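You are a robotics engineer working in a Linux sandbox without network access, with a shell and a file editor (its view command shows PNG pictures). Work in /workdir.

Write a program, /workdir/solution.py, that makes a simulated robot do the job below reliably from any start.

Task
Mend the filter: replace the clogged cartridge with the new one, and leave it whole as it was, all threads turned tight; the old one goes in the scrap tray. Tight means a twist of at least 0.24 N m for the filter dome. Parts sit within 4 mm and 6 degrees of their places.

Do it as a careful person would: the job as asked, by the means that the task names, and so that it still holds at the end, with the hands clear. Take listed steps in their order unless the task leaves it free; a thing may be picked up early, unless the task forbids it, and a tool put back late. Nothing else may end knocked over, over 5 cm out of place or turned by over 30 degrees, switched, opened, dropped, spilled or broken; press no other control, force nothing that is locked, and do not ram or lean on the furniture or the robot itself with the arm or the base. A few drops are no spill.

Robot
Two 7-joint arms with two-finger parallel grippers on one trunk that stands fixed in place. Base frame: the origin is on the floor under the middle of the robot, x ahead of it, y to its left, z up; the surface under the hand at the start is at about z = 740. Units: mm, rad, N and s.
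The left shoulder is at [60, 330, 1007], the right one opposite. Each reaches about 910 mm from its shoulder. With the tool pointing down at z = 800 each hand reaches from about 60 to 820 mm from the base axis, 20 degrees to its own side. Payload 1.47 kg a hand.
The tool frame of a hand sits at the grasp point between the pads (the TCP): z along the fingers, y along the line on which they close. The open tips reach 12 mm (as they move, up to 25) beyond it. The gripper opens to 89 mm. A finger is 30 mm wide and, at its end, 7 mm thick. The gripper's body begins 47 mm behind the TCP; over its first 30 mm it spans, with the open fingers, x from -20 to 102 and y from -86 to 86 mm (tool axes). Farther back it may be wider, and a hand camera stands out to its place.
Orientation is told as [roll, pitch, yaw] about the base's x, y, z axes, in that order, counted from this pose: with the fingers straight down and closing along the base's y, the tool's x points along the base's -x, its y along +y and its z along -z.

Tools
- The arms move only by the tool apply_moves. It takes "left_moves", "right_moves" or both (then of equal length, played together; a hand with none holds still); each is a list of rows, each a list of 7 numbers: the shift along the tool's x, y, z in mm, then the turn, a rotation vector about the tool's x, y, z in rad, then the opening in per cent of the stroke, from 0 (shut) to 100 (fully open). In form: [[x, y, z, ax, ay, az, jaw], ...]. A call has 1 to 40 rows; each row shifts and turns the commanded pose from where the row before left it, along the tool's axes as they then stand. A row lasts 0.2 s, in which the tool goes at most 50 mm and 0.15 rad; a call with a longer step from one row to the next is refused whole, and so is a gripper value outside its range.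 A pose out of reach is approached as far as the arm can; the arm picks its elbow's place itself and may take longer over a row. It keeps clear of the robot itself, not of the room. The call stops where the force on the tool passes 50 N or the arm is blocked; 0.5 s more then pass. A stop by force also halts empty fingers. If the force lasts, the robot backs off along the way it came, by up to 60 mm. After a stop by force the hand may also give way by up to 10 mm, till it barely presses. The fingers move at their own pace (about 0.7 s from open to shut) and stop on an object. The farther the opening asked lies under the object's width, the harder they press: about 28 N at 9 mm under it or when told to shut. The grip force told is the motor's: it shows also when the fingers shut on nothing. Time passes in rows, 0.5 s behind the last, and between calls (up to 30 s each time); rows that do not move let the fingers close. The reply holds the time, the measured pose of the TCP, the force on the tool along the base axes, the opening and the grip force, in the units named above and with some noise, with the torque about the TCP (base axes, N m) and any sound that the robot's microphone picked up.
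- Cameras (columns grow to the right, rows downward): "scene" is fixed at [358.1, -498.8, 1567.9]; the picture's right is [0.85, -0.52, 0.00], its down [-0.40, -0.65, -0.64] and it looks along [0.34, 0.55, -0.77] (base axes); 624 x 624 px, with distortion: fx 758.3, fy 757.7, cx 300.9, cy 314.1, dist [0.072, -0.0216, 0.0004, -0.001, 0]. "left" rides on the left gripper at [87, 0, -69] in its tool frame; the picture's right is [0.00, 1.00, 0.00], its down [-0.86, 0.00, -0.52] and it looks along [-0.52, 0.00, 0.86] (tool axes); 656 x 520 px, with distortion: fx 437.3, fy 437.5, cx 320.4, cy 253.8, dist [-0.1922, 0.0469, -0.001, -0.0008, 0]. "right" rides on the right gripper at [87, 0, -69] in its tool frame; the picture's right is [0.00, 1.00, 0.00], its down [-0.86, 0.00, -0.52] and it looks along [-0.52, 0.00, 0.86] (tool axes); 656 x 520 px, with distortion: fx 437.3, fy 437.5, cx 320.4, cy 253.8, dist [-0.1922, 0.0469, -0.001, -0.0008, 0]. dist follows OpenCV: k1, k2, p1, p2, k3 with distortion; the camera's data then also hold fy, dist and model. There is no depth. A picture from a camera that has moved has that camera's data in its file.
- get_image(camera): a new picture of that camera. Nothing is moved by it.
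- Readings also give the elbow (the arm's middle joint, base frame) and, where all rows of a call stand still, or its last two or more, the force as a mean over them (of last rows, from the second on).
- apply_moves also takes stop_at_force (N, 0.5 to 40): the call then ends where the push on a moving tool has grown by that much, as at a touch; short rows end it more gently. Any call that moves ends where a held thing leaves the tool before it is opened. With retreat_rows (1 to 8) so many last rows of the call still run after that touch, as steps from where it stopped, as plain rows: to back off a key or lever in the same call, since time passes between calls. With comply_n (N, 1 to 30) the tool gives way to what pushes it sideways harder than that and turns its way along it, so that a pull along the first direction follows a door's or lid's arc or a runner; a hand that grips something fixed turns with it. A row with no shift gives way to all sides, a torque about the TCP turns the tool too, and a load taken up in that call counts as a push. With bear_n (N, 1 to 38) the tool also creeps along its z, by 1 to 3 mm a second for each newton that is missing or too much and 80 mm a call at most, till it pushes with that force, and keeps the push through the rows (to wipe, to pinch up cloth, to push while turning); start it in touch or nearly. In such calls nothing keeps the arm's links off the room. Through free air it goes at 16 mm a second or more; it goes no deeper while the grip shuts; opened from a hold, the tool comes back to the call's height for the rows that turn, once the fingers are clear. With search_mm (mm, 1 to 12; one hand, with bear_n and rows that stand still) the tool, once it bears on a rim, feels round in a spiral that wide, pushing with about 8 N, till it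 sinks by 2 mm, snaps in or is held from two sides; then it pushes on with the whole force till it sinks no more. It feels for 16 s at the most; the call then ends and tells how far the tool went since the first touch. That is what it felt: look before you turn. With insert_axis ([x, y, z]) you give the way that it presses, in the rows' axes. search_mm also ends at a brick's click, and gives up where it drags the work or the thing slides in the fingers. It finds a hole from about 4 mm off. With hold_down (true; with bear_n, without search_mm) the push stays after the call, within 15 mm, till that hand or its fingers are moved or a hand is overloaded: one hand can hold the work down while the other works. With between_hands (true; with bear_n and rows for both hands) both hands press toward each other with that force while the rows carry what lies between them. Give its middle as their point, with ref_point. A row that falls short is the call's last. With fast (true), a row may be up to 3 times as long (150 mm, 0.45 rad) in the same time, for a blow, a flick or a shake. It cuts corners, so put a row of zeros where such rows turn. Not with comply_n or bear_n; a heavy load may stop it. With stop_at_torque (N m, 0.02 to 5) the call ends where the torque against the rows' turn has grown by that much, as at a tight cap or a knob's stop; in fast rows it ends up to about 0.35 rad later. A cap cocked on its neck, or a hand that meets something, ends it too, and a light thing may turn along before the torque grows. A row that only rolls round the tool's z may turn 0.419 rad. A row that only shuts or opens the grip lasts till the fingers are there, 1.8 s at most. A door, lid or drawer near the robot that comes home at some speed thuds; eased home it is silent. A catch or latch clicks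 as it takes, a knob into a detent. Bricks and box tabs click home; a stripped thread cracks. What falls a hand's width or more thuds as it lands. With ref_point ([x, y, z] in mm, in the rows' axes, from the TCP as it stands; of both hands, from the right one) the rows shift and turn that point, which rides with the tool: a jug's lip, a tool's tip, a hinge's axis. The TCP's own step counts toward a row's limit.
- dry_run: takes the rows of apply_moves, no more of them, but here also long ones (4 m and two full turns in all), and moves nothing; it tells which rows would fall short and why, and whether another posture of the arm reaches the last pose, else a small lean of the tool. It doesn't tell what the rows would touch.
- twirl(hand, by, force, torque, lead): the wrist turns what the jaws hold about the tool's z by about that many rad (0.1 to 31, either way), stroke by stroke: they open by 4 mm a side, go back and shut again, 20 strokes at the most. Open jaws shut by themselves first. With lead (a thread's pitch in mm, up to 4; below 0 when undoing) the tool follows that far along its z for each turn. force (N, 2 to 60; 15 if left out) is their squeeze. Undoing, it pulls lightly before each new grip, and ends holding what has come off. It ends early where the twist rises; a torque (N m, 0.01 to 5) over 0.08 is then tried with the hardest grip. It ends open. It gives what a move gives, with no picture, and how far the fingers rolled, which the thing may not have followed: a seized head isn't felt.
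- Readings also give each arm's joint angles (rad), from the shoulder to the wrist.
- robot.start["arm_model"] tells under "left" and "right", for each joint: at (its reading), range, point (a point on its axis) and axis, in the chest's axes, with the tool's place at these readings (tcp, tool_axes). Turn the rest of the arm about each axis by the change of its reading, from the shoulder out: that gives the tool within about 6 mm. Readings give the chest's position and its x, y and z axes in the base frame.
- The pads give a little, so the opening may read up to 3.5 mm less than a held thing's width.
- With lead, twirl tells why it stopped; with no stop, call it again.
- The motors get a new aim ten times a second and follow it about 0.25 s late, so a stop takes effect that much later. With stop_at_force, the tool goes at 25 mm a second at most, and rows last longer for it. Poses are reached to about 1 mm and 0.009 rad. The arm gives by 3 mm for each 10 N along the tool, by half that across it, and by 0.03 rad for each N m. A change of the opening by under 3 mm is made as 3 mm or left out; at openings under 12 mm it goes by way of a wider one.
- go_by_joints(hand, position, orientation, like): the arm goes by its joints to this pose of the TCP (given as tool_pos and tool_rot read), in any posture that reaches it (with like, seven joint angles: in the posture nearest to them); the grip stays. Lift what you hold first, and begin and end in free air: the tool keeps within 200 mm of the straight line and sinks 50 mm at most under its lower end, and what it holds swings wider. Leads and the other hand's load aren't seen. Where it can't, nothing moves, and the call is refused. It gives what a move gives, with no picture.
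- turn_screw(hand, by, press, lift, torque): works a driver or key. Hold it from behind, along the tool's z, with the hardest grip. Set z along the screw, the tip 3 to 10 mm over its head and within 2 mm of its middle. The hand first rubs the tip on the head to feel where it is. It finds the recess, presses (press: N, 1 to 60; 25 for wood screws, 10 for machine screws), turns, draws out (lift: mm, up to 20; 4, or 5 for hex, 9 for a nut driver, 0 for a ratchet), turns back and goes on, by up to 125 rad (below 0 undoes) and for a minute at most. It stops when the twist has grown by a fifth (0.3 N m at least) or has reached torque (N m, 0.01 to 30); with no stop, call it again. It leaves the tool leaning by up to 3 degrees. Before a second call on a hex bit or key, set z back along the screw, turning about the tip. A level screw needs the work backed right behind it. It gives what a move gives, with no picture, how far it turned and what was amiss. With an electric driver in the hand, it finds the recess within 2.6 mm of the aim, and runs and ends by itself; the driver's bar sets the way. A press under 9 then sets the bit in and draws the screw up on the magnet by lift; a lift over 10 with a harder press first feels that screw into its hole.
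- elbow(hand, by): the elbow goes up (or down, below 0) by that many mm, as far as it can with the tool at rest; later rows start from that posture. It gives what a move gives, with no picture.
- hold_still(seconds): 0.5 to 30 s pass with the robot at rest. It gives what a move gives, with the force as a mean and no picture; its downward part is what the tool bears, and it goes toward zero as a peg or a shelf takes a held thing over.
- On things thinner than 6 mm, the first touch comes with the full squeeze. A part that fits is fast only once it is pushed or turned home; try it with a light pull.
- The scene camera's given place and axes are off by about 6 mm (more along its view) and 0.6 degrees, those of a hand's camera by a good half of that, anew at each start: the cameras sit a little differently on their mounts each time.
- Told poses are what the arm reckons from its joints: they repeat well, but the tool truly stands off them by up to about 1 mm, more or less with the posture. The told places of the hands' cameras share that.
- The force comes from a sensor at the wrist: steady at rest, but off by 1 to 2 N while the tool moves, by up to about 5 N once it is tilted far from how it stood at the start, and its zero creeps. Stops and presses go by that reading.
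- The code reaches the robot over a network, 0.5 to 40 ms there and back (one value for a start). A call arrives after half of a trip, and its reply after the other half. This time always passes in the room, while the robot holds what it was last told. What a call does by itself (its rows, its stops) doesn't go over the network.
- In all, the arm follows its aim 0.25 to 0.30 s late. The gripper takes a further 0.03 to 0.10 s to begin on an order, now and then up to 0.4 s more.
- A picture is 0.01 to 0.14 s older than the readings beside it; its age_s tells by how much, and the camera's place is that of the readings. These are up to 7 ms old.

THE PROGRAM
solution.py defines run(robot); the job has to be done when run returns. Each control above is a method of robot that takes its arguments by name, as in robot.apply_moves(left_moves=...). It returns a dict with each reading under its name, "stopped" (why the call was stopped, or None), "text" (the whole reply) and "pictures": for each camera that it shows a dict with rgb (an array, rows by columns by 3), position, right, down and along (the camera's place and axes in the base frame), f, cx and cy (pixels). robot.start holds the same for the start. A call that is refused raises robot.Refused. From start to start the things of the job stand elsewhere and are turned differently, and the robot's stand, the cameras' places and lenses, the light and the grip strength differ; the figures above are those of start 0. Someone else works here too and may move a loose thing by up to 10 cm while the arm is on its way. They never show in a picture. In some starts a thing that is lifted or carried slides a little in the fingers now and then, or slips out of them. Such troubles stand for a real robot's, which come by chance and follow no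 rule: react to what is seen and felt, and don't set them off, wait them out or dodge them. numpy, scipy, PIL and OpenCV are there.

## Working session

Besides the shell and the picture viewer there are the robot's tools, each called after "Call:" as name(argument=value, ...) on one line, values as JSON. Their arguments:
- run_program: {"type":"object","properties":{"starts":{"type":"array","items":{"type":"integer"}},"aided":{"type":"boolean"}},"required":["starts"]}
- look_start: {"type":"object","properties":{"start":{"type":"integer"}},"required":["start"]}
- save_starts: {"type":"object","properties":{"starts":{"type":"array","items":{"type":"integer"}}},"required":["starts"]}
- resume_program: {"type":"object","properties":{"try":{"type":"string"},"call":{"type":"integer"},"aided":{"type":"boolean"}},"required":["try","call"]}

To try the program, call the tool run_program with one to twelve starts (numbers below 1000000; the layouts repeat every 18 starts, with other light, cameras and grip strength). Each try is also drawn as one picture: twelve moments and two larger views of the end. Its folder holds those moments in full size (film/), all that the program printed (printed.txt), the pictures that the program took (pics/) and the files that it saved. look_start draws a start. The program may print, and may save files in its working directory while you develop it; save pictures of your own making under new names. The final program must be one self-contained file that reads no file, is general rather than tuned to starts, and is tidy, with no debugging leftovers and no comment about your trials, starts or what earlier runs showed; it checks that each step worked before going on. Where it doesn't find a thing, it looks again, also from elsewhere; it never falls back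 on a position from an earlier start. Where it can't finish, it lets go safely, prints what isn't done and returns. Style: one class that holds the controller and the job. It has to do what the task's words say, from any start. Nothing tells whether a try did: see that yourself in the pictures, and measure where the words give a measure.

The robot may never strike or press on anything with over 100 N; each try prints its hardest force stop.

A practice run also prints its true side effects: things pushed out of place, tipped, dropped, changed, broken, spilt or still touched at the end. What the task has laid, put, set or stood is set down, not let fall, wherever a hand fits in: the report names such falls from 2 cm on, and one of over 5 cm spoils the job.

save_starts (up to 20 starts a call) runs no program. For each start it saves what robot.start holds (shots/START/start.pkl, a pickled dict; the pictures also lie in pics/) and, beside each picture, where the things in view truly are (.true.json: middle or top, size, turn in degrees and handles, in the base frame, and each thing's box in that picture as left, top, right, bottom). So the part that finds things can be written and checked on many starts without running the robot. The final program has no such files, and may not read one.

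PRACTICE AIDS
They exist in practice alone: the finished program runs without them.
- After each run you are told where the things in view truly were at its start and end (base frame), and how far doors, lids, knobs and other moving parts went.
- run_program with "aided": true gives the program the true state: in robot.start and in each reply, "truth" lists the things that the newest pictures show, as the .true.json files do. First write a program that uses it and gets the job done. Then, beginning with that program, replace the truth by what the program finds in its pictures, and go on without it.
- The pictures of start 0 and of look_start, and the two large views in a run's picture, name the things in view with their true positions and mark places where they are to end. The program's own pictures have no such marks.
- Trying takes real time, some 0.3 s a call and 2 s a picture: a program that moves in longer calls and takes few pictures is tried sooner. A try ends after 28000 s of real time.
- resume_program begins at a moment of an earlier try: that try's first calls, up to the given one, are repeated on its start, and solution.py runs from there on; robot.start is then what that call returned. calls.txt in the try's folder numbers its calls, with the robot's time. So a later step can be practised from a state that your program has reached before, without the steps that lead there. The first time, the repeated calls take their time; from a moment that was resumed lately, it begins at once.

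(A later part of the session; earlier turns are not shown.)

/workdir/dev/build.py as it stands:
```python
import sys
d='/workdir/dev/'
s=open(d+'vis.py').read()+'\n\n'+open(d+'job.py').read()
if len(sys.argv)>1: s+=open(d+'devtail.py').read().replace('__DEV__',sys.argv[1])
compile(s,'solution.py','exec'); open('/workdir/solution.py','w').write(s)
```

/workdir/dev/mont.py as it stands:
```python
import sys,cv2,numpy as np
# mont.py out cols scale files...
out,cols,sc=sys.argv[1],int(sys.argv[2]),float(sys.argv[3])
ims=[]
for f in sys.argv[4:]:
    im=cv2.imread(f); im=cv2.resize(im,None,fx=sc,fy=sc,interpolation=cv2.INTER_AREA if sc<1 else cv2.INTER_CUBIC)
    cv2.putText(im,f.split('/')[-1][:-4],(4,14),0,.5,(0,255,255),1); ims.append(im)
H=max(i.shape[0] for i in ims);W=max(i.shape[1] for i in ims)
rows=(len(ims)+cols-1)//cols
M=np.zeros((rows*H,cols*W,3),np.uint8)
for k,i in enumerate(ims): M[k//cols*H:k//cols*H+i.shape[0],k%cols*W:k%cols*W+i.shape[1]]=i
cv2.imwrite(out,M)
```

```bash
cd /workdir && cp dev/final_5.py solution.py && for s in 80 81 82 83 84 85; do echo "== $s"; awk '/DEV SLID/{p=1} /STEP/{p=0} p||/Trouble|Not done|mended|CRASH|twist of/' runs/053_start$s/printed.txt | sed 's/F \[[^]]*\]//; s/feel \[[^]]*\]/feel/; s/sh [0-9.\/]* ag [0-9.]*//' | cut -c1-140; done
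```

```text
== 80
 103   254 DEV SLID (2.4, 0, 0)
 103   254   feel short 1.0  foot [588.6, -2.9, 792.5]
 107   259   feel short 25.9  foot [591.2, -3.3, 786.3]
 108   259   pic31 sees new cartridge True  at [592.8, -3.1, 786.4] tilt 1.0 moved [1.6, 0.2, 0.1] ERR [0.7, -0.2, 0.5] tilt 1/1
 109   260   feel short 1.0  foot [589.5, -2.4, 792.6]
 111   264   feel short 4.8  foot [590.9, -2.3, 764.4]
 115   269   pic32 sees new cartridge True  at [591.5, -2.5, 764.2] tilt 0.0 moved [0.4, -0.4, 0.2] ERR [1.5, 0.5, 0.3] tilt 0/0
 131   295 DEV SLID (2.4, 0, 0)
 131   295   feel short 1.4  foot [588.8, -3.9, 869.5]
 135   300   feel short 81.4  foot [592.0, -2.5, 863.9]
 136   300   pic37 sees cage True  at [594.6, -2.7, 864.0] tilt 0.1 moved [2.6, -0.2, 0.1] ERR [0.6, 0.4, 0.7] tilt 0/0
 137   302   feel short 0.8  foot [590.8, -2.0, 870.0]
 139   310   feel short 0.7  foot [592.0, -1.6, 783.4]
 140   311   feel short 0.6  foot [590.2, -2.8, 783.6]
 143   315   feel short 4.6  foot [591.4, -3.6, 766.4]
 147   320   pic38 sees cage True  at [591.4, -3.1, 766.0] tilt 0.0 moved [-0.1, 0.4, 0.0] ERR [1.4, -0.1, 0.7] tilt 0/0
 147   320   pic38 sees stopper True  at [590.9, -3.2, 851.0] tilt 0.0 moved [-0.1, 0.2, 0.0] ERR [0.9, -0.2, -0.2] tilt 0/0
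 160   343 DEV SLID (0, 0, -2.7)
 160   343   feel short 1.4  foot [590.5, -3.8, 784.9]
 164   348   feel short 16.9  foot [590.3, -2.9, 777.1]
 165   348   pic43 sees dome True  at [590.4, -3.0, 774.4] tilt 0.1 moved [0.1, -0.0, -2.7] ERR [1.3, 0.2, -0.3] tilt 0/0
 169   352   pic44 sees dome True  at [590.2, -2.9, 774.3] tilt 0.0 moved [-0.1, -0.0, -0.1] ERR [1.2, 0.1, -0.4] tilt 0/0
The dome is on its seat and took a twist of 0.34 N m.
The filter is mended.
== 81
 120   284 DEV SLID (0, -2.4, 0)
 120   284   feel short 0.9  foot [734.1, 220.1, 791.1]
 122   288   feel short 2.9  foot [734.4, 221.1, 763.7]
 126   292   pic36 sees new cartridge True  at [734.3, 223.0, 764.1] tilt 0.0 moved [-0.3, 1.9, 0.1] ERR [-0.7, 2.0, 0.2] tilt 0/0
 140   316 DEV SLID (0, -2.4, 0)
 140   316   feel short 0.9  foot [735.2, 221.8, 870.9]
 144   321   feel short 81.3  foot [734.9, 223.3, 863.3]
 145   321   pic41 sees cage True  at [733.5, 225.4, 863.4] tilt 0.2 moved [-1.4, 2.1, 0.1] ERR [-0.3, 2.3, -1.0] tilt 0/0
 146   324   feel short 0.5  foot [734.1, 224.0, 870.2]
 150   329   feel short 81.7  foot [735.0, 224.5, 863.2]
 151   329   pic42 sees cage True  at [735.1, 224.5, 863.3] tilt 0.3 moved [0.2, -0.0, 0.1] ERR [-0.6, 2.4, -1.1] tilt 0/0
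 152   331   feel short 1.0  foot [732.8, 221.6, 869.8]
 154   334   feel short 81.1  foot [734.7, 222.2, 863.3]
 155   334   pic43 sees cage True  at [734.6, 222.1, 863.3] tilt 0.1 moved [-0.1, -0.1, 0.1] ERR [-0.4, 2.0, -0.0] tilt 0/0
 156   336   feel short 0.8  foot [733.5, 224.4, 869.5]
 157   343   feel short 1.9  foot [733.2, 224.6, 782.8]
 158   344   feel short 0.8  foot [734.5, 223.1, 782.6]
 162   350   feel short 3.1  foot [734.7, 222.5, 765.3]
 166   354   pic44 sees cage True  at [734.4, 222.3, 765.9] tilt 0.0 moved [-0.3, -0.1, -0.1] ERR [-0.6, 2.3, 0.6] tilt 0/0
 166   354   pic44 sees stopper True  at [735.0, 223.0, 850.3] tilt 1.9 moved [0.8, 0.5, -0.6] ERR [-0.4, 1.9, -0.8] tilt 2/0
 182   380 DEV SLID (0, 0, -2.7)
 182   380   feel short 0.8  foot [733.8, 223.5, 785.5]
 184   382   feel short 16.5  foot [734.1, 222.7, 776.7]
 185   382   pic49 sees dome True  at [733.2, 222.4, 774.1] tilt 0.1 moved [-0.8, -0.2, -2.6] ERR [-0.7, 2.4, -0.6] tilt 0/0
 189   387   pic50 sees dome True  at [733.5, 222.1, 774.1] tilt 0.0 moved [0.1, -0.3, -0.0] ERR [-0.5, 2.1, -0.6] tilt 0/0
The dome is on its seat and took a twist of 0.34 N m.
The filter is mended.
== 82
 101   252 DEV SLID (2.4, 0, 0)
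 101   252   feel short 0.8  foot [565.7, 72.4, 791.9]
 105   256   feel short 26.5  foot [567.8, 71.2, 786.2]
 106   256   pic31 sees new cartridge True  at [569.9, 70.7, 786.3] tilt 0.4 moved [2.2, -0.5, 0.2] ERR [-0.7, 0.7, 0.4] tilt 0/0
 107   258   feel short 0.8  foot [567.8, 72.1, 791.7]
 111   264   feel short 5.8  foot [569.0, 71.7, 765.2]
 115   268   pic32 sees new cartridge True  at [567.9, 72.1, 764.0] tilt 0.0 moved [-1.0, 0.5, 0.0] ERR [-0.1, 1.1, 0.1] tilt 0/0
 129   292 DEV SLID (0, -2.4, 0)
 129   292   feel short 0.5  foot [567.9, 69.9, 869.8]
 131   294   feel short 87.8  foot [567.7, 71.6, 869.4]
 132   294   pic37 sees cage True  at [568.5, 74.3, 863.7] tilt 0.0 moved [0.8, 2.6, -5.7] ERR [0.5, 1.3, -0.7] tilt 0/0
 133   297   feel short 0.5  foot [568.1, 73.3, 870.7]
 134   298   feel short 80.9  foot [568.3, 73.0, 863.4]
 135   298   pic38 sees cage True  at [568.2, 73.1, 863.3] tilt 0.1 moved [-0.1, 0.1, -0.1] ERR [0.3, 1.1, -0.1] tilt 0/0
 136   301   feel short 1.1  foot [566.2, 71.4, 870.2]
 140   306   feel short 81.7  foot [567.8, 70.3, 863.6]
 141   306   pic39 sees cage True  at [567.6, 70.3, 863.6] tilt 0.0 moved [-0.2, -0.0, 0.0] ERR [0.6, 1.3, -0.7] tilt 0/0
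 142   309   feel short 0.8  foot [566.6, 73.9, 870.0]
 144   316   feel short 1.2  foot [566.0, 72.9, 783.6]
 145   317   feel short 0.5  foot [567.1, 71.6, 783.4]
 146   319   feel short 3.6  foot [567.7, 71.5, 765.9]
 150   324   pic40 sees cage True  at [567.7, 71.2, 766.0] tilt 0.0 moved [-0.1, -0.3, -0.0] ERR [-0.3, 1.2, 0.6] tilt 0/0
 150   324   pic40 sees stopper True  at [567.9, 71.5, 850.1] tilt 0.0 moved [1.1, 0.2, -0.8] ERR [0.9, 1.5, -1.0] tilt 0/0
 166   349 DEV SLID (0, 0, -2.7)
 166   349   feel short 0.7  foot [567.1, 71.8, 786.0]
 170   354   feel short 17.0  foot [567.7, 71.1, 777.0]
 171   354   pic45 sees dome True  at [567.7, 71.2, 774.1] tilt 0.0 moved [0.0, 0.1, -2.9] ERR [-0.3, 1.2, -0.6] tilt 0/0
 175   359   pic46 sees dome True  at [567.7, 71.3, 774.1] tilt 0.0 moved [0.0, 0.1, -0.0] ERR [-0.3, 1.3, -0.6] tilt 0/0
The dome is on its seat and took a twist of 0.36 N m.
The filter is mended.
== 83
  97   248 DEV SLID (2.4, 0, 0)
  97   248   feel short 0.8  foot [561.6, 1.6, 791.8]
  99   251   feel short 24.6  foot [563.1, 0.7, 785.0]
 100   251   pic31 sees new cartridge True  at [564.2, 1.0, 785.0] tilt 1.5 moved [1.1, 0.3, -0.0] ERR [-0.6, -0.5, 0.1] tilt 2/1
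 101   252   feel short 0.9  foot [563.8, 2.1, 793.2]
 104   257   feel short 3.5  foot [563.5, 1.6, 763.9]
 108   262   pic32 sees new cartridge True  at [564.2, 1.3, 763.9] tilt 0.0 moved [0.5, -0.1, -0.1] ERR [-0.8, -0.7, 0.0] tilt 0/0
 125   289 DEV SLID (0, -2.4, 0)
 125   289   feel short 0.9  foot [564.9, -1.5, 870.8]
 129   294   feel short 81.8  foot [564.4, 0.7, 863.8]
 130   294   pic37 sees cage True  at [564.1, 3.3, 863.7] tilt 0.3 moved [-0.3, 2.6, -0.1] ERR [0.1, -0.4, 0.3] tilt 0/0
 131   296   feel short 1.0  foot [564.7, 2.9, 869.7]
 135   306   feel short 0.8  foot [565.4, 2.3, 782.5]
 136   307   feel short 0.5  foot [564.1, 0.5, 783.6]
 137   310   feel short 3.7  foot [564.0, 0.5, 766.1]
 141   314   pic38 sees cage True  at [564.1, 1.0, 765.9] tilt 0.0 moved [0.1, 0.2, -0.1] ERR [-0.9, -1.0, 0.6] tilt 0/0
 141   314   pic38 sees stopper True  at [563.7, 1.3, 850.9] tilt 0.0 moved [-0.3, 0.2, -0.0] ERR [-1.3, -0.6, -0.3] tilt 0/0
 154   336 DEV SLID (0, 0, -2.7)
 154   336   feel short 1.4  foot [566.3, 0.5, 786.4]
 157   340   feel short 16.8  foot [564.6, 0.2, 776.8]
 158   340   pic43 sees dome True  at [563.9, 0.5, 774.0] tilt 0.1 moved [-0.6, 0.3, -2.8] ERR [-1.0, -0.6, -0.7] tilt 0/0
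 162   345   pic44 sees dome True  at [564.2, 0.2, 774.0] tilt 0.0 moved [0.2, -0.2, -0.0] ERR [-0.8, -0.8, -0.7] tilt 0/0
The dome is on its seat and took a twist of 0.35 N m.
The filter is mended.
== 84
 105   259 DEV SLID (0, -2.4, 0)
 105   259   feel short 1.4  foot [509.4, 72.8, 791.5]
 108   263   feel short 26.2  foot [511.1, 74.3, 786.1]
 109   263   pic31 sees new cartridge True  at [510.6, 76.9, 786.0] tilt 0.4 moved [-0.5, 2.6, -0.1] ERR [-1.3, 0.5, 0.1] tilt 0/0
 110   264   feel short 0.7  foot [510.5, 75.8, 792.0]
 114   270   feel short 3.9  foot [510.8, 75.3, 763.7]
 118   275   pic32 sees new cartridge True  at [511.5, 75.2, 764.1] tilt 0.0 moved [0.7, 0.2, 0.1] ERR [-0.5, 1.2, 0.2] tilt 0/0
 135   302 DEV SLID (0, -2.4, 0)
 135   302   feel short 0.6  foot [510.7, 72.7, 870.4]
 137   305   feel short 80.7  foot [511.2, 74.5, 862.8]
 138   305   pic37 sees cage True  at [511.0, 77.1, 862.8] tilt 0.3 moved [-0.1, 2.6, 0.0] ERR [0.1, 0.9, -1.6] tilt 0/0
 139   308   feel short 0.7  foot [512.1, 76.8, 869.8]
 141   315   feel short 1.8  foot [511.4, 77.3, 783.3]
 142   316   feel short 1.1  foot [509.8, 74.3, 783.5]
 144   319   feel short 2.7  foot [511.1, 75.0, 764.7]
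 148   324   pic38 sees cage True  at [510.4, 74.2, 765.9] tilt 0.0 moved [-0.7, -0.6, -0.1] ERR [-0.6, 1.2, 0.5] tilt 0/0
 148   324   pic38 sees stopper True  at [510.9, 74.9, 850.0] tilt 0.0 moved [0.4, 1.7, 0.0] ERR [-0.1, 0.9, -1.1] tilt 0/0
 161   346 DEV SLID (0, -2.4, 0)
 161   346   feel short 1.1  foot [510.4, 72.8, 782.2]
 165   351   feel short 16.6  foot [510.9, 74.1, 777.0]
 166   351   pic43 sees dome True  at [511.0, 76.1, 777.0] tilt 0.3 moved [0.1, 2.0, 0.0] ERR [-0.6, 0.9, -0.7] tilt 0/0
 167   352   feel short 0.6  foot [509.9, 75.7, 782.7]
 169   355   feel short 14.4  foot [510.3, 75.4, 774.4]
 173   359   pic44 sees dome True  at [510.6, 74.3, 774.3] tilt 0.0 moved [-0.1, -0.6, -0.1] ERR [-1.4, 0.3, -0.4] tilt 0/0
The dome is on its seat and took a twist of 0.35 N m.
The filter is mended.
== 85
 124   284 DEV SLID (2.4, 0, 0)
 124   284   feel short 0.5  foot [688.8, 160.0, 792.3]
 128   288   feel short 25.3  foot [692.8, 160.7, 785.8]
 129   288   pic36 sees new cartridge True  at [694.0, 161.2, 786.0] tilt 1.2 moved [1.2, 0.5, 0.2] ERR [0.0, -1.9, 0.1] tilt 1/1
 130   290   feel short 1.0  foot [691.6, 161.3, 792.1]
 133   295   feel short 4.2  foot [692.4, 161.0, 764.2]
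 137   299   pic37 sees new cartridge True  at [692.5, 160.9, 764.1] tilt 0.0 moved [0.3, -0.2, 0.1] ERR [-0.5, -1.1, 0.2] tilt 0/0
 153   325 DEV SLID (2.4, 0, 0)
 153   325   feel short 0.9  foot [690.4, 160.6, 869.6]
 156   329   feel short 81.2  foot [693.2, 161.1, 863.3]
 157   329   pic42 sees cage True  at [695.4, 161.4, 863.3] tilt 0.3 moved [2.2, 0.3, 0.0] ERR [0.7, -1.6, -0.0] tilt 0/0
 158   332   feel short 1.0  foot [691.7, 162.4, 870.1]
 160   334   feel short 81.6  foot [693.6, 161.7, 863.3]
 161   334   pic43 sees cage True  at [693.6, 161.6, 863.3] tilt 0.3 moved [-0.1, -0.1, -0.0] ERR [0.8, -1.4, -0.0] tilt 0/0
 162   337   feel short 0.6  foot [691.2, 159.7, 870.0]
 164   345   feel short 1.9  foot [692.2, 160.7, 783.3]
 165   345   feel short 0.3  foot [691.3, 160.2, 783.1]
 169   351   feel short 3.9  foot [692.3, 159.8, 765.6]
 173   355   pic44 sees cage True  at [692.3, 160.4, 766.0] tilt 0.0 moved [-0.3, 0.5, -0.0] ERR [0.3, -1.6, 0.6] tilt 0/0
 173   355   pic44 sees stopper True  at [692.7, 161.2, 850.2] tilt 0.0 moved [0.9, 0.4, -0.7] ERR [0.7, -0.8, -0.9] tilt 0/0
 186   378 DEV SLID (0, 0, -2.7)
 186   378   feel short 0.6  foot [690.5, 160.4, 786.0]
 188   380   feel short 16.5  foot [691.8, 160.7, 777.0]
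 189   380   pic49 sees dome True  at [691.8, 160.2, 774.1] tilt 0.2 moved [-0.1, -0.4, -2.9] ERR [-0.0, -1.9, -0.6] tilt 0/0
 193   385   pic50 sees dome True  at [692.3, 160.1, 774.1] tilt 0.0 moved [0.3, -0.0, -0.0] ERR [0.3, -1.9, -0.6] tilt 0/0
The dome is on its seat and took a twist of 0.36 N m.
The filter is mended.
```

```bash
cd /workdir && python3 dev/build.py && cp solution.py dev/final_6.py && awk 'length>120' solution.py | wc -l && (python3 -m pyflakes solution.py 2>&1 | head -5); grep -n "open(\|pickle\|truth\|DEV" solution.py; diff dev/final_5.py dev/final_6.py | head -90
```

```text
0
python3.13: No module named pyflakes
760a761,767
>     def strain(self, aim):
>         """A cost for how far the aim twists the wrist, and how far it stretches or folds the arm."""
>         twist = SIDES[self.hand] * (aim[5] - self.bearing(carry(pose_of(aim), WRIST)))
>         stretch = self.stretch(aim)
>         return (2 * abs(twist - 0.5) + 200 * max(0, 0.1 - twist, twist - 5.7)
>                 + max(0, stretch - REACH) + 0.5 * max(0, 430 - stretch))
> 
763,768c770
<         costs = np.array(costs, float)
<         for index, aim in enumerate(aims):
<             twist = SIDES[self.hand] * (aim[5] - self.bearing(carry(pose_of(aim), WRIST)))
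<             stretch = self.stretch(aim)
<             costs[index] += (2 * abs(twist - 0.5) + 200 * max(0, 0.1 - twist, twist - 5.7)
<                              + max(0, stretch - REACH) + 0.5 * max(0, 430 - stretch))
---
>         costs = np.add(costs, [self.strain(aim) for aim in aims])
1034c1036
<     def grasps(self, name):
---
>     def grasps(self, name, place):
1036c1038
<         for pose in [self.where[name]] + [upended(name, self.where[name])] * (name in TWINS):
---
>         for pose in [place] + [upended(name, place)] * (name in TWINS):
1074a1077,1080
>     def clash(self, aim, width, terrain):
>         """How deep the open hand would cut into the terrain at a grasp."""
>         return max(0, -self.headroom([aim, backed(aim, 20)], hand_outline(width + 20), terrain).min())
> 
1077c1083
<         grasps = list(self.grasps(name))
---
>         grasps = list(self.grasps(name, self.where[name]))
1082,1083c1088
<         clashes = [max(0, -self.headroom([aim, backed(aim, 20)], hand_outline(width + 20), terrain).min())
<                    for aim, width in zip(aims, widths)]
---
>         clashes = [self.clash(aim, width, terrain) for aim, width in zip(aims, widths)]
1204a1210,1218
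>     def regrip_cost(self, aim, terrain):
>         """How hard it is to take the held part again, so as to stand it up, after it is laid down from this aim."""
>         if can_stand(self.grip):
>             return 0
>         place = pose_of(aim) @ self.grip
>         return min((cost + self.strain(grasp) + 4 * self.clash(grasp, width, terrain)
>                     for grasp, width, cost in self.grasps(self.held, place)
>                     if can_stand(np.linalg.inv(pose_of(grasp)) @ place)), default=400)
> 
1209,1210c1223,1226
<         clashes = -np.minimum(self.headroom(aims, hand_outline(self.width + 20), self.terrain()), 0)
<         best = self.choose(aims, [cost + 4 * clash for (_, _, cost), clash in zip(options, clashes)])
---
>         terrain = self.terrain()
>         clashes = -np.minimum(self.headroom(aims, hand_outline(self.width + 20), terrain), 0)
>         regrips = np.array([self.regrip_cost(aim, terrain) for aim in aims])
>         best = self.choose(aims, [cost for _, _, cost in options] + 4 * clashes + regrips)
1312a1329,1330
>                 if self.foot()[2] > rim[2] - entered:  # caught on the rim, unless it has slid in the fingers
>                     self.check_grip()
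```

Call:
run_program(starts=[164,165,166,167,168,169,170,171,172,173,174,175])

```text
start 164: the program ran to its end; ended at 551 s after 230 calls; force stops 0; side effects: none; picture: runs/054_start164/film.png
truly, at the start (base frame, mm): water filter middle [577.0, 86.0, 810.0], turned -126.0 degrees; new cartridge middle [672.0, 311.0, 794.0], turned 123.0 degrees; cartridge cage middle [597.0, 128.0, 816.0], turned -126.0 degrees; sealing stopper middle [597.0, 128.0, 865.0], turned -126.0 degrees; filter dome middle [597.0, 128.0, 841.0], turned -126.0 degrees; clogged cartridge middle [597.0, 128.0, 814.0], turned -126.0 degrees; scrap top [729.0, -235.0, 744.0], turned -82.0 degrees; scrap tray middle [729.0, -235.0, 760.0], turned -82.0 degrees; network plug middle [616.0, -388.0, 746.0], turned 90.0 degrees; steel dish middle [672.0, 311.0, 745.0], turned -57.0 degrees
truly, at the end (base frame, mm): water filter middle [577.0, 86.0, 810.0], turned -126.0 degrees; new cartridge middle [597.0, 129.0, 814.0], turned 126.0 degrees; cartridge cage middle [597.0, 128.0, 816.0], turned -144.0 degrees; filter dome middle [597.0, 128.0, 841.0], turned 9.0 degrees; clogged cartridge middle [729.0, -237.0, 794.0], turned 174.0 degrees; scrap top [729.0, -235.0, 744.0], turned -82.0 degrees; bottom letter boxes door middle [597.0, -556.0, 1070.0], turned to 0.0 degrees (shut 0.0, open 105.0); network plug middle [616.0, -388.0, 746.0], turned 90.0 degrees; network plug middle [616.0, -432.0, 746.0], turned 90.0 degrees; scrap tray middle [729.0, -235.0, 760.0], turned -82.0 degrees; power plug middle [618.0, -488.0, 745.0], turned 90.0 degrees; steel dish middle [672.0, 311.0, 745.0], turned -57.0 degrees; blue network lead middle [748.0,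 -410.0, 743.0]; power plug middle [618.0, -532.0, 745.0], turned 90.0 degrees
truly, parts that move: bottom letter boxes door turns from 0 (shut) to 105 (open) degrees: 0 at the start, 0 to 0 on the way, 0 at the end
Trouble: the dome slipped out of the fingers
The dome is on its seat and took a twist of 0.38 N m.
The filter is mended.

start 165: the program ran to its end; ended at 450 s after 190 calls; force stops 0; side effects: none; picture: runs/054_start165/film.png
truly, at the start (base frame, mm): water filter middle [565.0, 40.0, 810.0], turned -75.0 degrees; new cartridge middle [571.0, 286.0, 794.0], turned 86.0 degrees; cartridge cage middle [545.0, 83.0, 816.0], turned -75.0 degrees; filter dome middle [545.0, 83.0, 841.0], turned -75.0 degrees; clogged cartridge middle [545.0, 83.0, 814.0], turned -75.0 degrees; scrap top [577.0, -300.0, 744.0], turned -66.0 degrees; scrap tray middle [577.0, -300.0, 760.0], turned -66.0 degrees; steel dish middle [571.0, 286.0, 745.0], turned -94.0 degrees; network plug middle [566.0, -438.0, 746.0], turned 90.0 degrees
truly, at the end (base frame, mm): water filter middle [566.0, 41.0, 810.0], turned -75.0 degrees; new cartridge middle [546.0, 84.0, 814.0], turned 64.0 degrees; cartridge cage middle [545.0, 83.0, 816.0], turned -75.0 degrees; filter dome middle [546.0, 83.0, 841.0], turned 113.0 degrees; clogged cartridge middle [577.0, -303.0, 794.0], turned -111.0 degrees; scrap top [577.0, -300.0, 744.0], turned -66.0 degrees; scrap tray middle [577.0, -300.0, 760.0], turned -66.0 degrees; bottom letter boxes door middle [547.0, -606.0, 1070.0], turned to 0.0 degrees (shut 0.0, open 105.0); network plug middle [566.0, -438.0, 746.0], turned 90.0 degrees; network plug middle [566.0, -482.0, 746.0], turned 90.0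 degrees; steel dish middle [571.0, 286.0, 745.0], turned -94.0 degrees; power plug middle [568.0, -538.0, 745.0], turned 90.0 degrees; blue network lead middle [698.0, -460.0, 743.0]; power plug middle [568.0, -582.0, 745.0], turned 90.0 degrees
truly, parts that move: bottom letter boxes door turns from 0 (shut) to 105 (open) degrees: 0 at the start, 0 to 0 on the way, 0 at the end
The dome is on its seat and took a twist of 0.39 N m.
The filter is mended.

start 166: the program ran to its end; ended at 677 s after 322 calls; force stops 0; side effects: none; picture: runs/054_start166/film.png
truly, at the start (base frame, mm): water filter middle [715.0, 24.0, 810.0], turned -64.0 degrees; new cartridge middle [718.0, 298.0, 794.0], turned 72.0 degrees; cartridge cage middle [687.0, 62.0, 816.0], turned -64.0 degrees; sealing stopper middle [687.0, 62.0, 865.0], turned -64.0 degrees; filter dome middle [687.0, 62.0, 841.0], turned -64.0 degrees; clogged cartridge middle [687.0, 62.0, 814.0], turned -64.0 degrees; scrap top [645.0, -261.0, 744.0], turned -117.0 degrees; scrap tray middle [645.0, -261.0, 760.0], turned -117.0 degrees; network plug middle [616.0, -438.0, 746.0], turned 90.0 degrees
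truly, at the end (base frame, mm): water filter middle [715.0, 23.0, 810.0], turned -65.0 degrees; new cartridge middle [688.0, 62.0, 814.0], turned 33.0 degrees; cartridge cage middle [687.0, 63.0, 816.0], turned -79.0 degrees; filter dome middle [687.0, 61.0, 841.0], turned 107.0 degrees; clogged cartridge middle [645.0, -261.0, 794.0], turned -137.0 degrees; scrap top [645.0, -261.0, 744.0], turned -117.0 degrees; network plug middle [616.0, -438.0, 746.0], turned 90.0 degrees; scrap tray middle [645.0, -261.0, 760.0], turned -117.0 degrees; network plug middle [616.0, -482.0, 746.0], turned 90.0 degrees; power plug middle [618.0, -538.0, 745.0], turned 90.0 degrees; power plug middle [618.0, -582.0, 745.0], turned 90.0 degrees; blue network lead middle [748.0, -460.0, 743.0]
Trouble: the cage slipped out of the fingers
The dome is on its seat and took a twist of 0.35 N m.
The filter is mended.

start 167: the program ran to its end; ended at 535 s after 241 calls; force stops 0; side effects: none; picture: runs/054_start167/film.png
truly, at the start (base frame, mm): water filter middle [644.0, 86.0, 810.0], turned -154.0 degrees; new cartridge middle [647.0, 359.0, 794.0], turned 125.0 degrees; cartridge cage middle [682.0, 114.0, 816.0], turned -154.0 degrees; filter dome middle [682.0, 114.0, 841.0], turned -154.0 degrees; clogged cartridge middle [682.0, 114.0, 814.0], turned -154.0 degrees; scrap top [629.0, -239.0, 744.0], turned -89.0 degrees; steel dish middle [647.0, 359.0, 745.0], turned -55.0 degrees
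truly, at the end (base frame, mm): water filter middle [644.0, 86.0, 810.0], turned -154.0 degrees; new cartridge middle [683.0, 114.0, 814.0], turned 86.0 degrees; cartridge cage middle [683.0, 113.0, 816.0], turned -172.0 degrees; filter dome middle [682.0, 114.0, 841.0], turned 87.0 degrees; clogged cartridge middle [628.0, -240.0, 794.0], turned 164.0 degrees; scrap top [629.0, -239.0, 744.0], turned -89.0 degrees; scrap tray middle [629.0, -239.0, 760.0], turned -89.0 degrees; network plug middle [616.0, -388.0, 746.0], turned 90.0 degrees; network plug middle [616.0, -432.0, 746.0], turned 90.0 degrees; power plug middle [618.0, -488.0, 745.0], turned 90.0 degrees; steel dish middle [647.0, 359.0, 745.0], turned -55.0 degrees; power plug middle [618.0, -532.0, 745.0], turned 90.0 degrees; blue network lead middle [748.0, -410.0, 743.0]
Trouble: the left arm did not reach its goal
The dome is on its seat and took a twist of 0.34 N m.
The filter is mended.

start 168: the program ran to its end; ended at 457 s after 195 calls; force stops 0; side effects: none; picture: runs/054_start168/film.png
truly, at the start (base frame, mm): water filter middle [598.0, 32.0, 810.0], turned -71.0 degrees; new cartridge middle [612.0, 245.0, 794.0], turned 109.0 degrees; cartridge cage middle [575.0, 73.0, 816.0], turned -71.0 degrees; sealing stopper middle [575.0, 73.0, 865.0], turned -71.0 degrees; filter dome middle [575.0, 73.0, 841.0], turned -71.0 degrees; clogged cartridge middle [575.0, 73.0, 814.0], turned -71.0 degrees; scrap top [600.0, -272.0, 744.0], turned -112.0 degrees; scrap tray middle [600.0, -272.0, 760.0], turned -112.0 degrees; steel dish middle [612.0, 245.0, 745.0], turned -71.0 degrees
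truly, at the end (base frame, mm): water filter middle [598.0, 32.0, 810.0], turned -71.0 degrees; new cartridge middle [576.0, 73.0, 814.0], turned 92.0 degrees; cartridge cage middle [575.0, 74.0, 816.0], turned -72.0 degrees; filter dome middle [575.0, 73.0, 841.0], turned 114.0 degrees; clogged cartridge middle [602.0, -271.0, 794.0], turned -103.0 degrees; scrap top [600.0, -272.0, 744.0], turned -112.0 degrees; scrap tray middle [600.0, -272.0, 760.0], turned -112.0 degrees; network plug middle [616.0, -488.0, 746.0], turned 90.0 degrees; steel dish middle [613.0, 245.0, 745.0], turned -71.0 degrees; network plug middle [616.0, -532.0, 746.0], turned 90.0 degrees; power plug middle [618.0, -588.0, 745.0], turned 90.0 degrees; blue network lead middle [748.0, -510.0, 743.0]
The dome is on its seat and took a twist of 0.35 N m.
The filter is mended.

start 169: the program ran to its end; ended at 458 s after 189 calls; force stops 0; side effects: none; picture: runs/054_start169/film.png
truly, at the start (base frame, mm): water filter middle [591.0, -65.0, 810.0], turned -85.0 degrees; new cartridge middle [630.0, 330.0, 794.0], turned 61.0 degrees; cartridge cage middle [578.0, -19.0, 816.0], turned -85.0 degrees; filter dome middle [578.0, -19.0, 841.0], turned -85.0 degrees; clogged cartridge middle [578.0, -19.0, 814.0], turned -85.0 degrees; scrap top [573.0, -300.0, 744.0], turned -92.0 degrees; scrap tray middle [573.0, -300.0, 760.0], turned -92.0 degrees; steel dish middle [630.0, 330.0, 745.0], turned -119.0 degrees; network plug middle [566.0, -438.0, 746.0], turned 90.0 degrees; bottom letter boxes door middle [547.0, -606.0, 1070.0], turned to 0.0 degrees (shut 0.0, open 105.0); network plug middle [566.0, -482.0, 746.0], turned 90.0 degrees
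truly, at the end (base frame, mm): water filter middle [591.0, -64.0, 810.0], turned -85.0 degrees; new cartridge middle [579.0, -19.0, 814.0], turned 28.0 degrees; cartridge cage middle [578.0, -20.0, 816.0], turned -85.0 degrees; filter dome middle [578.0, -19.0, 841.0], turned 102.0 degrees; clogged cartridge middle [572.0, -303.0, 794.0], turned -110.0 degrees; scrap top [573.0, -300.0, 744.0], turned -92.0 degrees; bottom letter boxes door middle [547.0, -606.0, 1070.0], turned to 0.0 degrees (shut 0.0, open 105.0); network plug middle [566.0, -438.0, 746.0], turned 90.0 degrees; scrap tray middle [573.0, -300.0, 760.0], turned -92.0 degrees; network plug middle [566.0, -482.0, 746.0], turned 90.0 degrees; power plug middle [568.0, -538.0, 745.0], turned 90.0 degrees; power plug middle [568.0, -582.0, 745.0], turned 90.0 degrees; blue network lead middle [698.0, -460.0, 743.0]; black power lead middle [698.0, -560.0, 742.0]
truly, parts that move: bottom letter boxes door turns from 0 (shut) to 105 (open) degrees: 0 at the start, 0 to 0 on the way, 0 at the end
The dome is on its seat and took a twist of 0.37 N m.
The filter is mended.

start 170: the program ran to its end; ended at 503 s after 220 calls; force stops 0; side effects: none; picture: runs/054_start170/film.png
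truly, at the start (base frame, mm): water filter middle [589.0, -50.0, 810.0], turned -101.0 degrees; new cartridge middle [673.0, 279.0, 794.0], turned 100.0 degrees; cartridge cage middle [589.0, -3.0, 816.0], turned -101.0 degrees; filter dome middle [589.0, -3.0, 841.0], turned -101.0 degrees; clogged cartridge middle [589.0, -3.0, 814.0], turned -101.0 degrees; scrap top [627.0, -296.0, 744.0], turned -63.0 degrees
truly, at the end (base frame, mm): water filter middle [589.0, -50.0, 810.0], turned -101.0 degrees; new cartridge middle [589.0, -3.0, 814.0], turned 67.0 degrees; cartridge cage middle [589.0, -3.0, 816.0], turned -118.0 degrees; filter dome middle [589.0, -3.0, 841.0], turned 123.0 degrees; clogged cartridge middle [628.0, -297.0, 794.0], turned -132.0 degrees; scrap top [627.0, -296.0, 744.0], turned -63.0 degrees; network plug middle [566.0, -438.0, 746.0], turned 90.0 degrees; scrap tray middle [627.0, -296.0, 760.0], turned -63.0 degrees; network plug middle [566.0, -482.0, 746.0], turned 90.0 degrees; power plug middle [568.0, -538.0, 745.0], turned 90.0 degrees; power plug middle [568.0, -582.0, 745.0], turned 90.0 degrees; blue network lead middle [698.0, -460.0, 743.0]; black power lead middle [698.0, -560.0, 742.0]; steel dish middle [673.0, 279.0, 745.0], turned -80.0 degrees
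Trouble: the new cartridge slipped out of the fingers
The dome is on its seat and took a twist of 0.36 N m.
The filter is mended.

start 171: the program ran to its end; ended at 581 s after 230 calls; force stops 0; side effects: none; picture: runs/054_start171/film.png
truly, at the start (base frame, mm): water filter middle [743.0, 174.0, 810.0], turned -91.0 degrees; new cartridge middle [663.0, 399.0, 794.0], turned 113.0 degrees; cartridge cage middle [735.0, 220.0, 816.0], turned -91.0 degrees; sealing stopper middle [735.0, 220.0, 865.0], turned -91.0 degrees; filter dome middle [735.0, 220.0, 841.0], turned -91.0 degrees; clogged cartridge middle [735.0, 220.0, 814.0], turned -91.0 degrees; scrap top [664.0, -172.0, 744.0], turned -95.0 degrees; scrap tray middle [664.0, -172.0, 760.0], turned -95.0 degrees
truly, at the end (base frame, mm): water filter middle [760.0, 179.0, 810.0], turned -65.0 degrees; new cartridge middle [732.0, 218.0, 814.0], turned 114.0 degrees; cartridge cage middle [732.0, 217.0, 816.0], turned -133.0 degrees; filter dome middle [733.0, 217.0, 841.0], turned 119.0 degrees; clogged cartridge middle [665.0, -172.0, 794.0], turned -116.0 degrees; scrap top [664.0, -172.0, 744.0], turned -95.0 degrees; scrap tray middle [664.0, -172.0, 760.0], turned -95.0 degrees; network plug middle [616.0, -338.0, 746.0], turned 90.0 degrees; network plug middle [616.0, -382.0, 746.0], turned 90.0 degrees; steel dish middle [663.0, 399.0, 745.0], turned -67.0 degrees; power plug middle [618.0, -438.0, 745.0], turned 90.0 degrees; blue network lead middle [748.0, -360.0, 743.0]
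Trouble: the base is not where it was
The dome is on its seat and took a twist of 0.36 N m.
The filter is mended.

start 172: the program ran to its end; ended at 447 s after 187 calls; force stops 0; side effects: none; picture: runs/054_start172/film.png
truly, at the start (base frame, mm): water filter middle [570.0, 23.0, 810.0], turned -98.0 degrees; new cartridge middle [608.0, 265.0, 794.0], turned 112.0 degrees; cartridge cage middle [568.0, 70.0, 816.0], turned -98.0 degrees; filter dome middle [568.0, 70.0, 841.0], turned -98.0 degrees; clogged cartridge middle [568.0, 70.0, 814.0], turned -98.0 degrees; scrap top [648.0, -257.0, 744.0], turned -91.0 degrees; steel dish middle [608.0, 265.0, 745.0], turned -68.0 degrees
truly, at the end (base frame, mm): water filter middle [570.0, 24.0, 810.0], turned -98.0 degrees; new cartridge middle [567.0, 70.0, 814.0], turned 86.0 degrees; cartridge cage middle [567.0, 71.0, 816.0], turned -98.0 degrees; filter dome middle [568.0, 71.0, 841.0], turned 92.0 degrees; clogged cartridge middle [648.0, -256.0, 794.0], turned -129.0 degrees; scrap top [648.0, -257.0, 744.0], turned -91.0 degrees; network plug middle [566.0, -438.0, 746.0], turned 90.0 degrees; network plug middle [566.0, -482.0, 746.0], turned 90.0 degrees; power plug middle [568.0, -538.0, 745.0], turned 90.0 degrees; scrap tray middle [648.0, -257.0, 760.0], turned -91.0 degrees; power plug middle [568.0, -582.0, 745.0], turned 90.0 degrees; blue network lead middle [698.0, -460.0, 743.0]; steel dish middle [608.0, 265.0, 745.0], turned -68.0 degrees; black power lead middle [698.0, -560.0, 742.0]
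The dome is on its seat and took a twist of 0.36 N m.
The filter is mended.

start 173: the program ran to its end; ended at 455 s after 192 calls; force stops 0; side effects: none; picture: runs/054_start173/film.png
truly, at the start (base frame, mm): water filter middle [530.0, -31.0, 810.0], turned -148.0 degrees; new cartridge middle [600.0, 260.0, 794.0], turned 99.0 degrees; cartridge cage middle [564.0, 1.0, 816.0], turned -148.0 degrees; filter dome middle [564.0, 1.0, 841.0], turned -148.0 degrees; clogged cartridge middle [564.0, 1.0, 814.0], turned -148.0 degrees; scrap top [564.0, -277.0, 744.0], turned -118.0 degrees; scrap tray middle [564.0, -277.0, 760.0], turned -118.0 degrees; network plug middle [566.0, -488.0, 746.0], turned 90.0 degrees; steel dish middle [600.0, 260.0, 745.0], turned -81.0 degrees
truly, at the end (base frame, mm): water filter middle [530.0, -30.0, 810.0], turned -148.0 degrees; new cartridge middle [566.0, 1.0, 814.0], turned 72.0 degrees; cartridge cage middle [566.0, 2.0, 816.0], turned -148.0 degrees; filter dome middle [565.0, 1.0, 841.0], turned 40.0 degrees; clogged cartridge middle [566.0, -278.0, 794.0], turned -175.0 degrees; scrap top [564.0, -277.0, 744.0], turned -118.0 degrees; scrap tray middle [564.0, -277.0, 760.0], turned -118.0 degrees; network plug middle [566.0, -488.0, 746.0], turned 90.0 degrees; network plug middle [566.0, -532.0, 746.0], turned 90.0 degrees; power plug middle [568.0, -588.0, 745.0], turned 90.0 degrees; steel dish middle [600.0, 260.0, 745.0], turned -81.0 degrees; blue network lead middle [698.0, -510.0, 743.0]; power plug middle [568.0, -632.0, 745.0], turned 90.0 degrees; filter leaflet middle [832.0, -164.0, 873.0], turned -95.0 degrees
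The dome is on its seat and took a twist of 0.37 N m.
The filter is mended.

start 174: the program ran to its end; ended at 454 s after 189 calls; force stops 0; side effects: none; picture: runs/054_start174/film.png
truly, at the start (base frame, mm): water filter middle [524.0, 28.0, 810.0], turned -86.0 degrees; new cartridge middle [617.0, 332.0, 794.0], turned 88.0 degrees; cartridge cage middle [512.0, 74.0, 816.0], turned -86.0 degrees; filter dome middle [512.0, 74.0, 841.0], turned -86.0 degrees; clogged cartridge middle [512.0, 74.0, 814.0], turned -86.0 degrees; scrap top [623.0, -263.0, 744.0], turned -79.0 degrees
truly, at the end (base frame, mm): water filter middle [524.0, 28.0, 810.0], turned -86.0 degrees; new cartridge middle [512.0, 74.0, 814.0], turned 58.0 degrees; cartridge cage middle [512.0, 74.0, 816.0], turned -86.0 degrees; filter dome middle [512.0, 74.0, 841.0], turned 103.0 degrees; clogged cartridge middle [623.0, -265.0, 794.0], turned -121.0 degrees; scrap top [623.0, -263.0, 744.0], turned -79.0 degrees; bottom letter boxes door middle [547.0, -556.0, 1070.0], turned to 0.0 degrees (shut 0.0, open 105.0); network plug middle [566.0, -388.0, 746.0], turned 90.0 degrees; network plug middle [566.0, -432.0, 746.0], turned 90.0 degrees; power plug middle [568.0, -488.0, 745.0], turned 90.0 degrees; power plug middle [568.0, -532.0, 745.0], turned 90.0 degrees; scrap tray middle [623.0, -263.0, 760.0], turned -79.0 degrees; blue network lead middle [698.0, -410.0, 743.0]; black power lead middle [698.0, -510.0, 742.0]; steel dish middle [617.0, 332.0, 745.0], turned -92.0 degrees
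truly, parts that move: bottom letter boxes door turns from 0 (shut) to 105 (open) degrees: 0 at the start, 0 to 0 on the way, 0 at the end
The dome is on its seat and took a twist of 0.38 N m.
The filter is mended.

start 175: the program ran to its end; ended at 477 s after 205 calls; force stops 0; side effects: none; picture: runs/054_start175/film.png
truly, at the start (base frame, mm): water filter middle [683.0, 115.0, 810.0], turned -111.0 degrees; new cartridge middle [579.0, 395.0, 794.0], turned 74.0 degrees; cartridge cage middle [692.0, 162.0, 816.0], turned -111.0 degrees; sealing stopper middle [692.0, 162.0, 865.0], turned -111.0 degrees; filter dome middle [692.0, 162.0, 841.0], turned -111.0 degrees; clogged cartridge middle [692.0, 162.0, 814.0], turned -111.0 degrees; scrap top [627.0, -145.0, 744.0], turned -97.0 degrees; scrap tray middle [627.0, -145.0, 760.0], turned -97.0 degrees; steel dish middle [579.0, 395.0, 745.0], turned -106.0 degrees; bottom letter boxes door middle [547.0, -506.0, 1070.0], turned to 0.0 degrees (shut 0.0, open 105.0); network plug middle [566.0, -338.0, 746.0], turned 90.0 degrees
truly, at the end (base frame, mm): water filter middle [683.0, 116.0, 810.0], turned -111.0 degrees; new cartridge middle [692.0, 162.0, 814.0], turned 51.0 degrees; cartridge cage middle [692.0, 162.0, 816.0], turned -128.0 degrees; filter dome middle [692.0, 162.0, 841.0], turned 98.0 degrees; clogged cartridge middle [628.0, -146.0, 794.0], turned -171.0 degrees; scrap top [627.0, -145.0, 744.0], turned -97.0 degrees; bottom letter boxes door middle [547.0, -506.0, 1070.0], turned to 0.0 degrees (shut 0.0, open 105.0); network plug middle [566.0, -338.0, 746.0], turned 90.0 degrees; network plug middle [566.0, -382.0, 746.0], turned 90.0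 degrees; scrap tray middle [627.0, -145.0, 760.0], turned -97.0 degrees; power plug middle [568.0, -438.0, 745.0], turned 90.0 degrees; power plug middle [568.0, -482.0, 745.0], turned 90.0 degrees; blue network lead middle [698.0, -360.0, 743.0]; steel dish middle [579.0, 395.0, 745.0], turned -106.0 degrees; black power lead middle [698.0, -460.0, 742.0]
truly, parts that move: bottom letter boxes door turns from 0 (shut) to 105 (open) degrees: 0 at the start, 0 to 0 on the way, 0 at the end
The dome is on its seat and took a twist of 0.34 N m.
The filter is mended.
```

```bash
cd /workdir && F=""; for s in 164 165 166 167 168 169 170 171 172 173 174 175; do F="$F $(ls runs/054_start$s/pics/*_left.png | tail -n 9 | head -n 1)"; done; python3 dev/mont.py v/a.png 4 0.55 $F; sed -n 24,75p runs/054_start171/calls.txt | awk '{printf "%s %s %s; ", $1,$2,$4}'; echo; ls runs/054_start171/pics/*_left.png | xargs -n1 basename | tr '\n' ' '; python3 dev/mont.py v/b.png 4 0.55 $(ls runs/054_start171/pics/*_left.png | sed -n 9,20p)
```

```text
24 54.7 get_image; 25 58.1 apply_moves; 26 58.1 get_image; 27 59.2 dry_run; 28 62.9 apply_moves; 29 63.0 get_image; 30 65.6 apply_moves; 31 65.6 get_image; 32 67.2 apply_moves; 33 136.6 twirl; 34 177.0 twirl; 35 186.6 twirl; 36 187.7 apply_moves; 37 191.1 apply_moves; 38 191.1 get_image; 39 191.4 dry_run; 40 199.9 apply_moves; 41 202.7 apply_moves; 42 202.7 get_image; 43 204.0 apply_moves; 44 207.1 apply_moves; 45 208.4 apply_moves; 46 210.0 apply_moves; 47 211.5 apply_moves; 48 211.5 get_image; 49 211.8 dry_run; 50 214.9 apply_moves; 51 214.9 get_image; 52 216.8 apply_moves; 53 216.8 get_image; 54 220.4 apply_moves; 55 220.4 get_image; 56 224.2 apply_moves; 57 224.2 get_image; 58 229.2 apply_moves; 59 229.2 get_image; 60 232.6 apply_moves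; 61 232.7 get_image; 62 236.0 apply_moves; 63 236.0 get_image; 64 240.4 apply_moves; 65 240.4 get_image; 66 243.5 apply_moves; 67 243.5 get_image; 68 246.7 apply_moves; 69 246.7 get_image; 70 251.1 apply_moves; 71 255.2 apply_moves; 72 255.3 get_image; 73 259.5 apply_moves; 74 264.0 apply_moves; 75 264.1 get_image; 
000_left.png 017_left.png 020_left.png 022_left.png 025_left.png 027_left.png 030_left.png 032_left.png 035_left.png 038_left.png 041_left.png 051_left.png 056_left.png 063_left.png 066_left.png 068_left.png 070_left.png 073_left.png 075_left.png 077_left.png 079_left.png 082_left.png 084_left.png 086_left.png 093_left.png 097_left.png 099_left.png 103_left.png 107_left.png 113_left.png 117_left.png 119_left.png 125_left.png 128_left.png 135_left.png 160_left.png 162_left.png 167_left.png 170_left.png 177_left.png 181_left.png 183_left.png 187_left.png 190_left.png 199_left.png 202_left.png 204_left.png 210_left.png 214_left.png 220_left.png 224_left.png 226_left.png 229_left.png 261_left.png 
```

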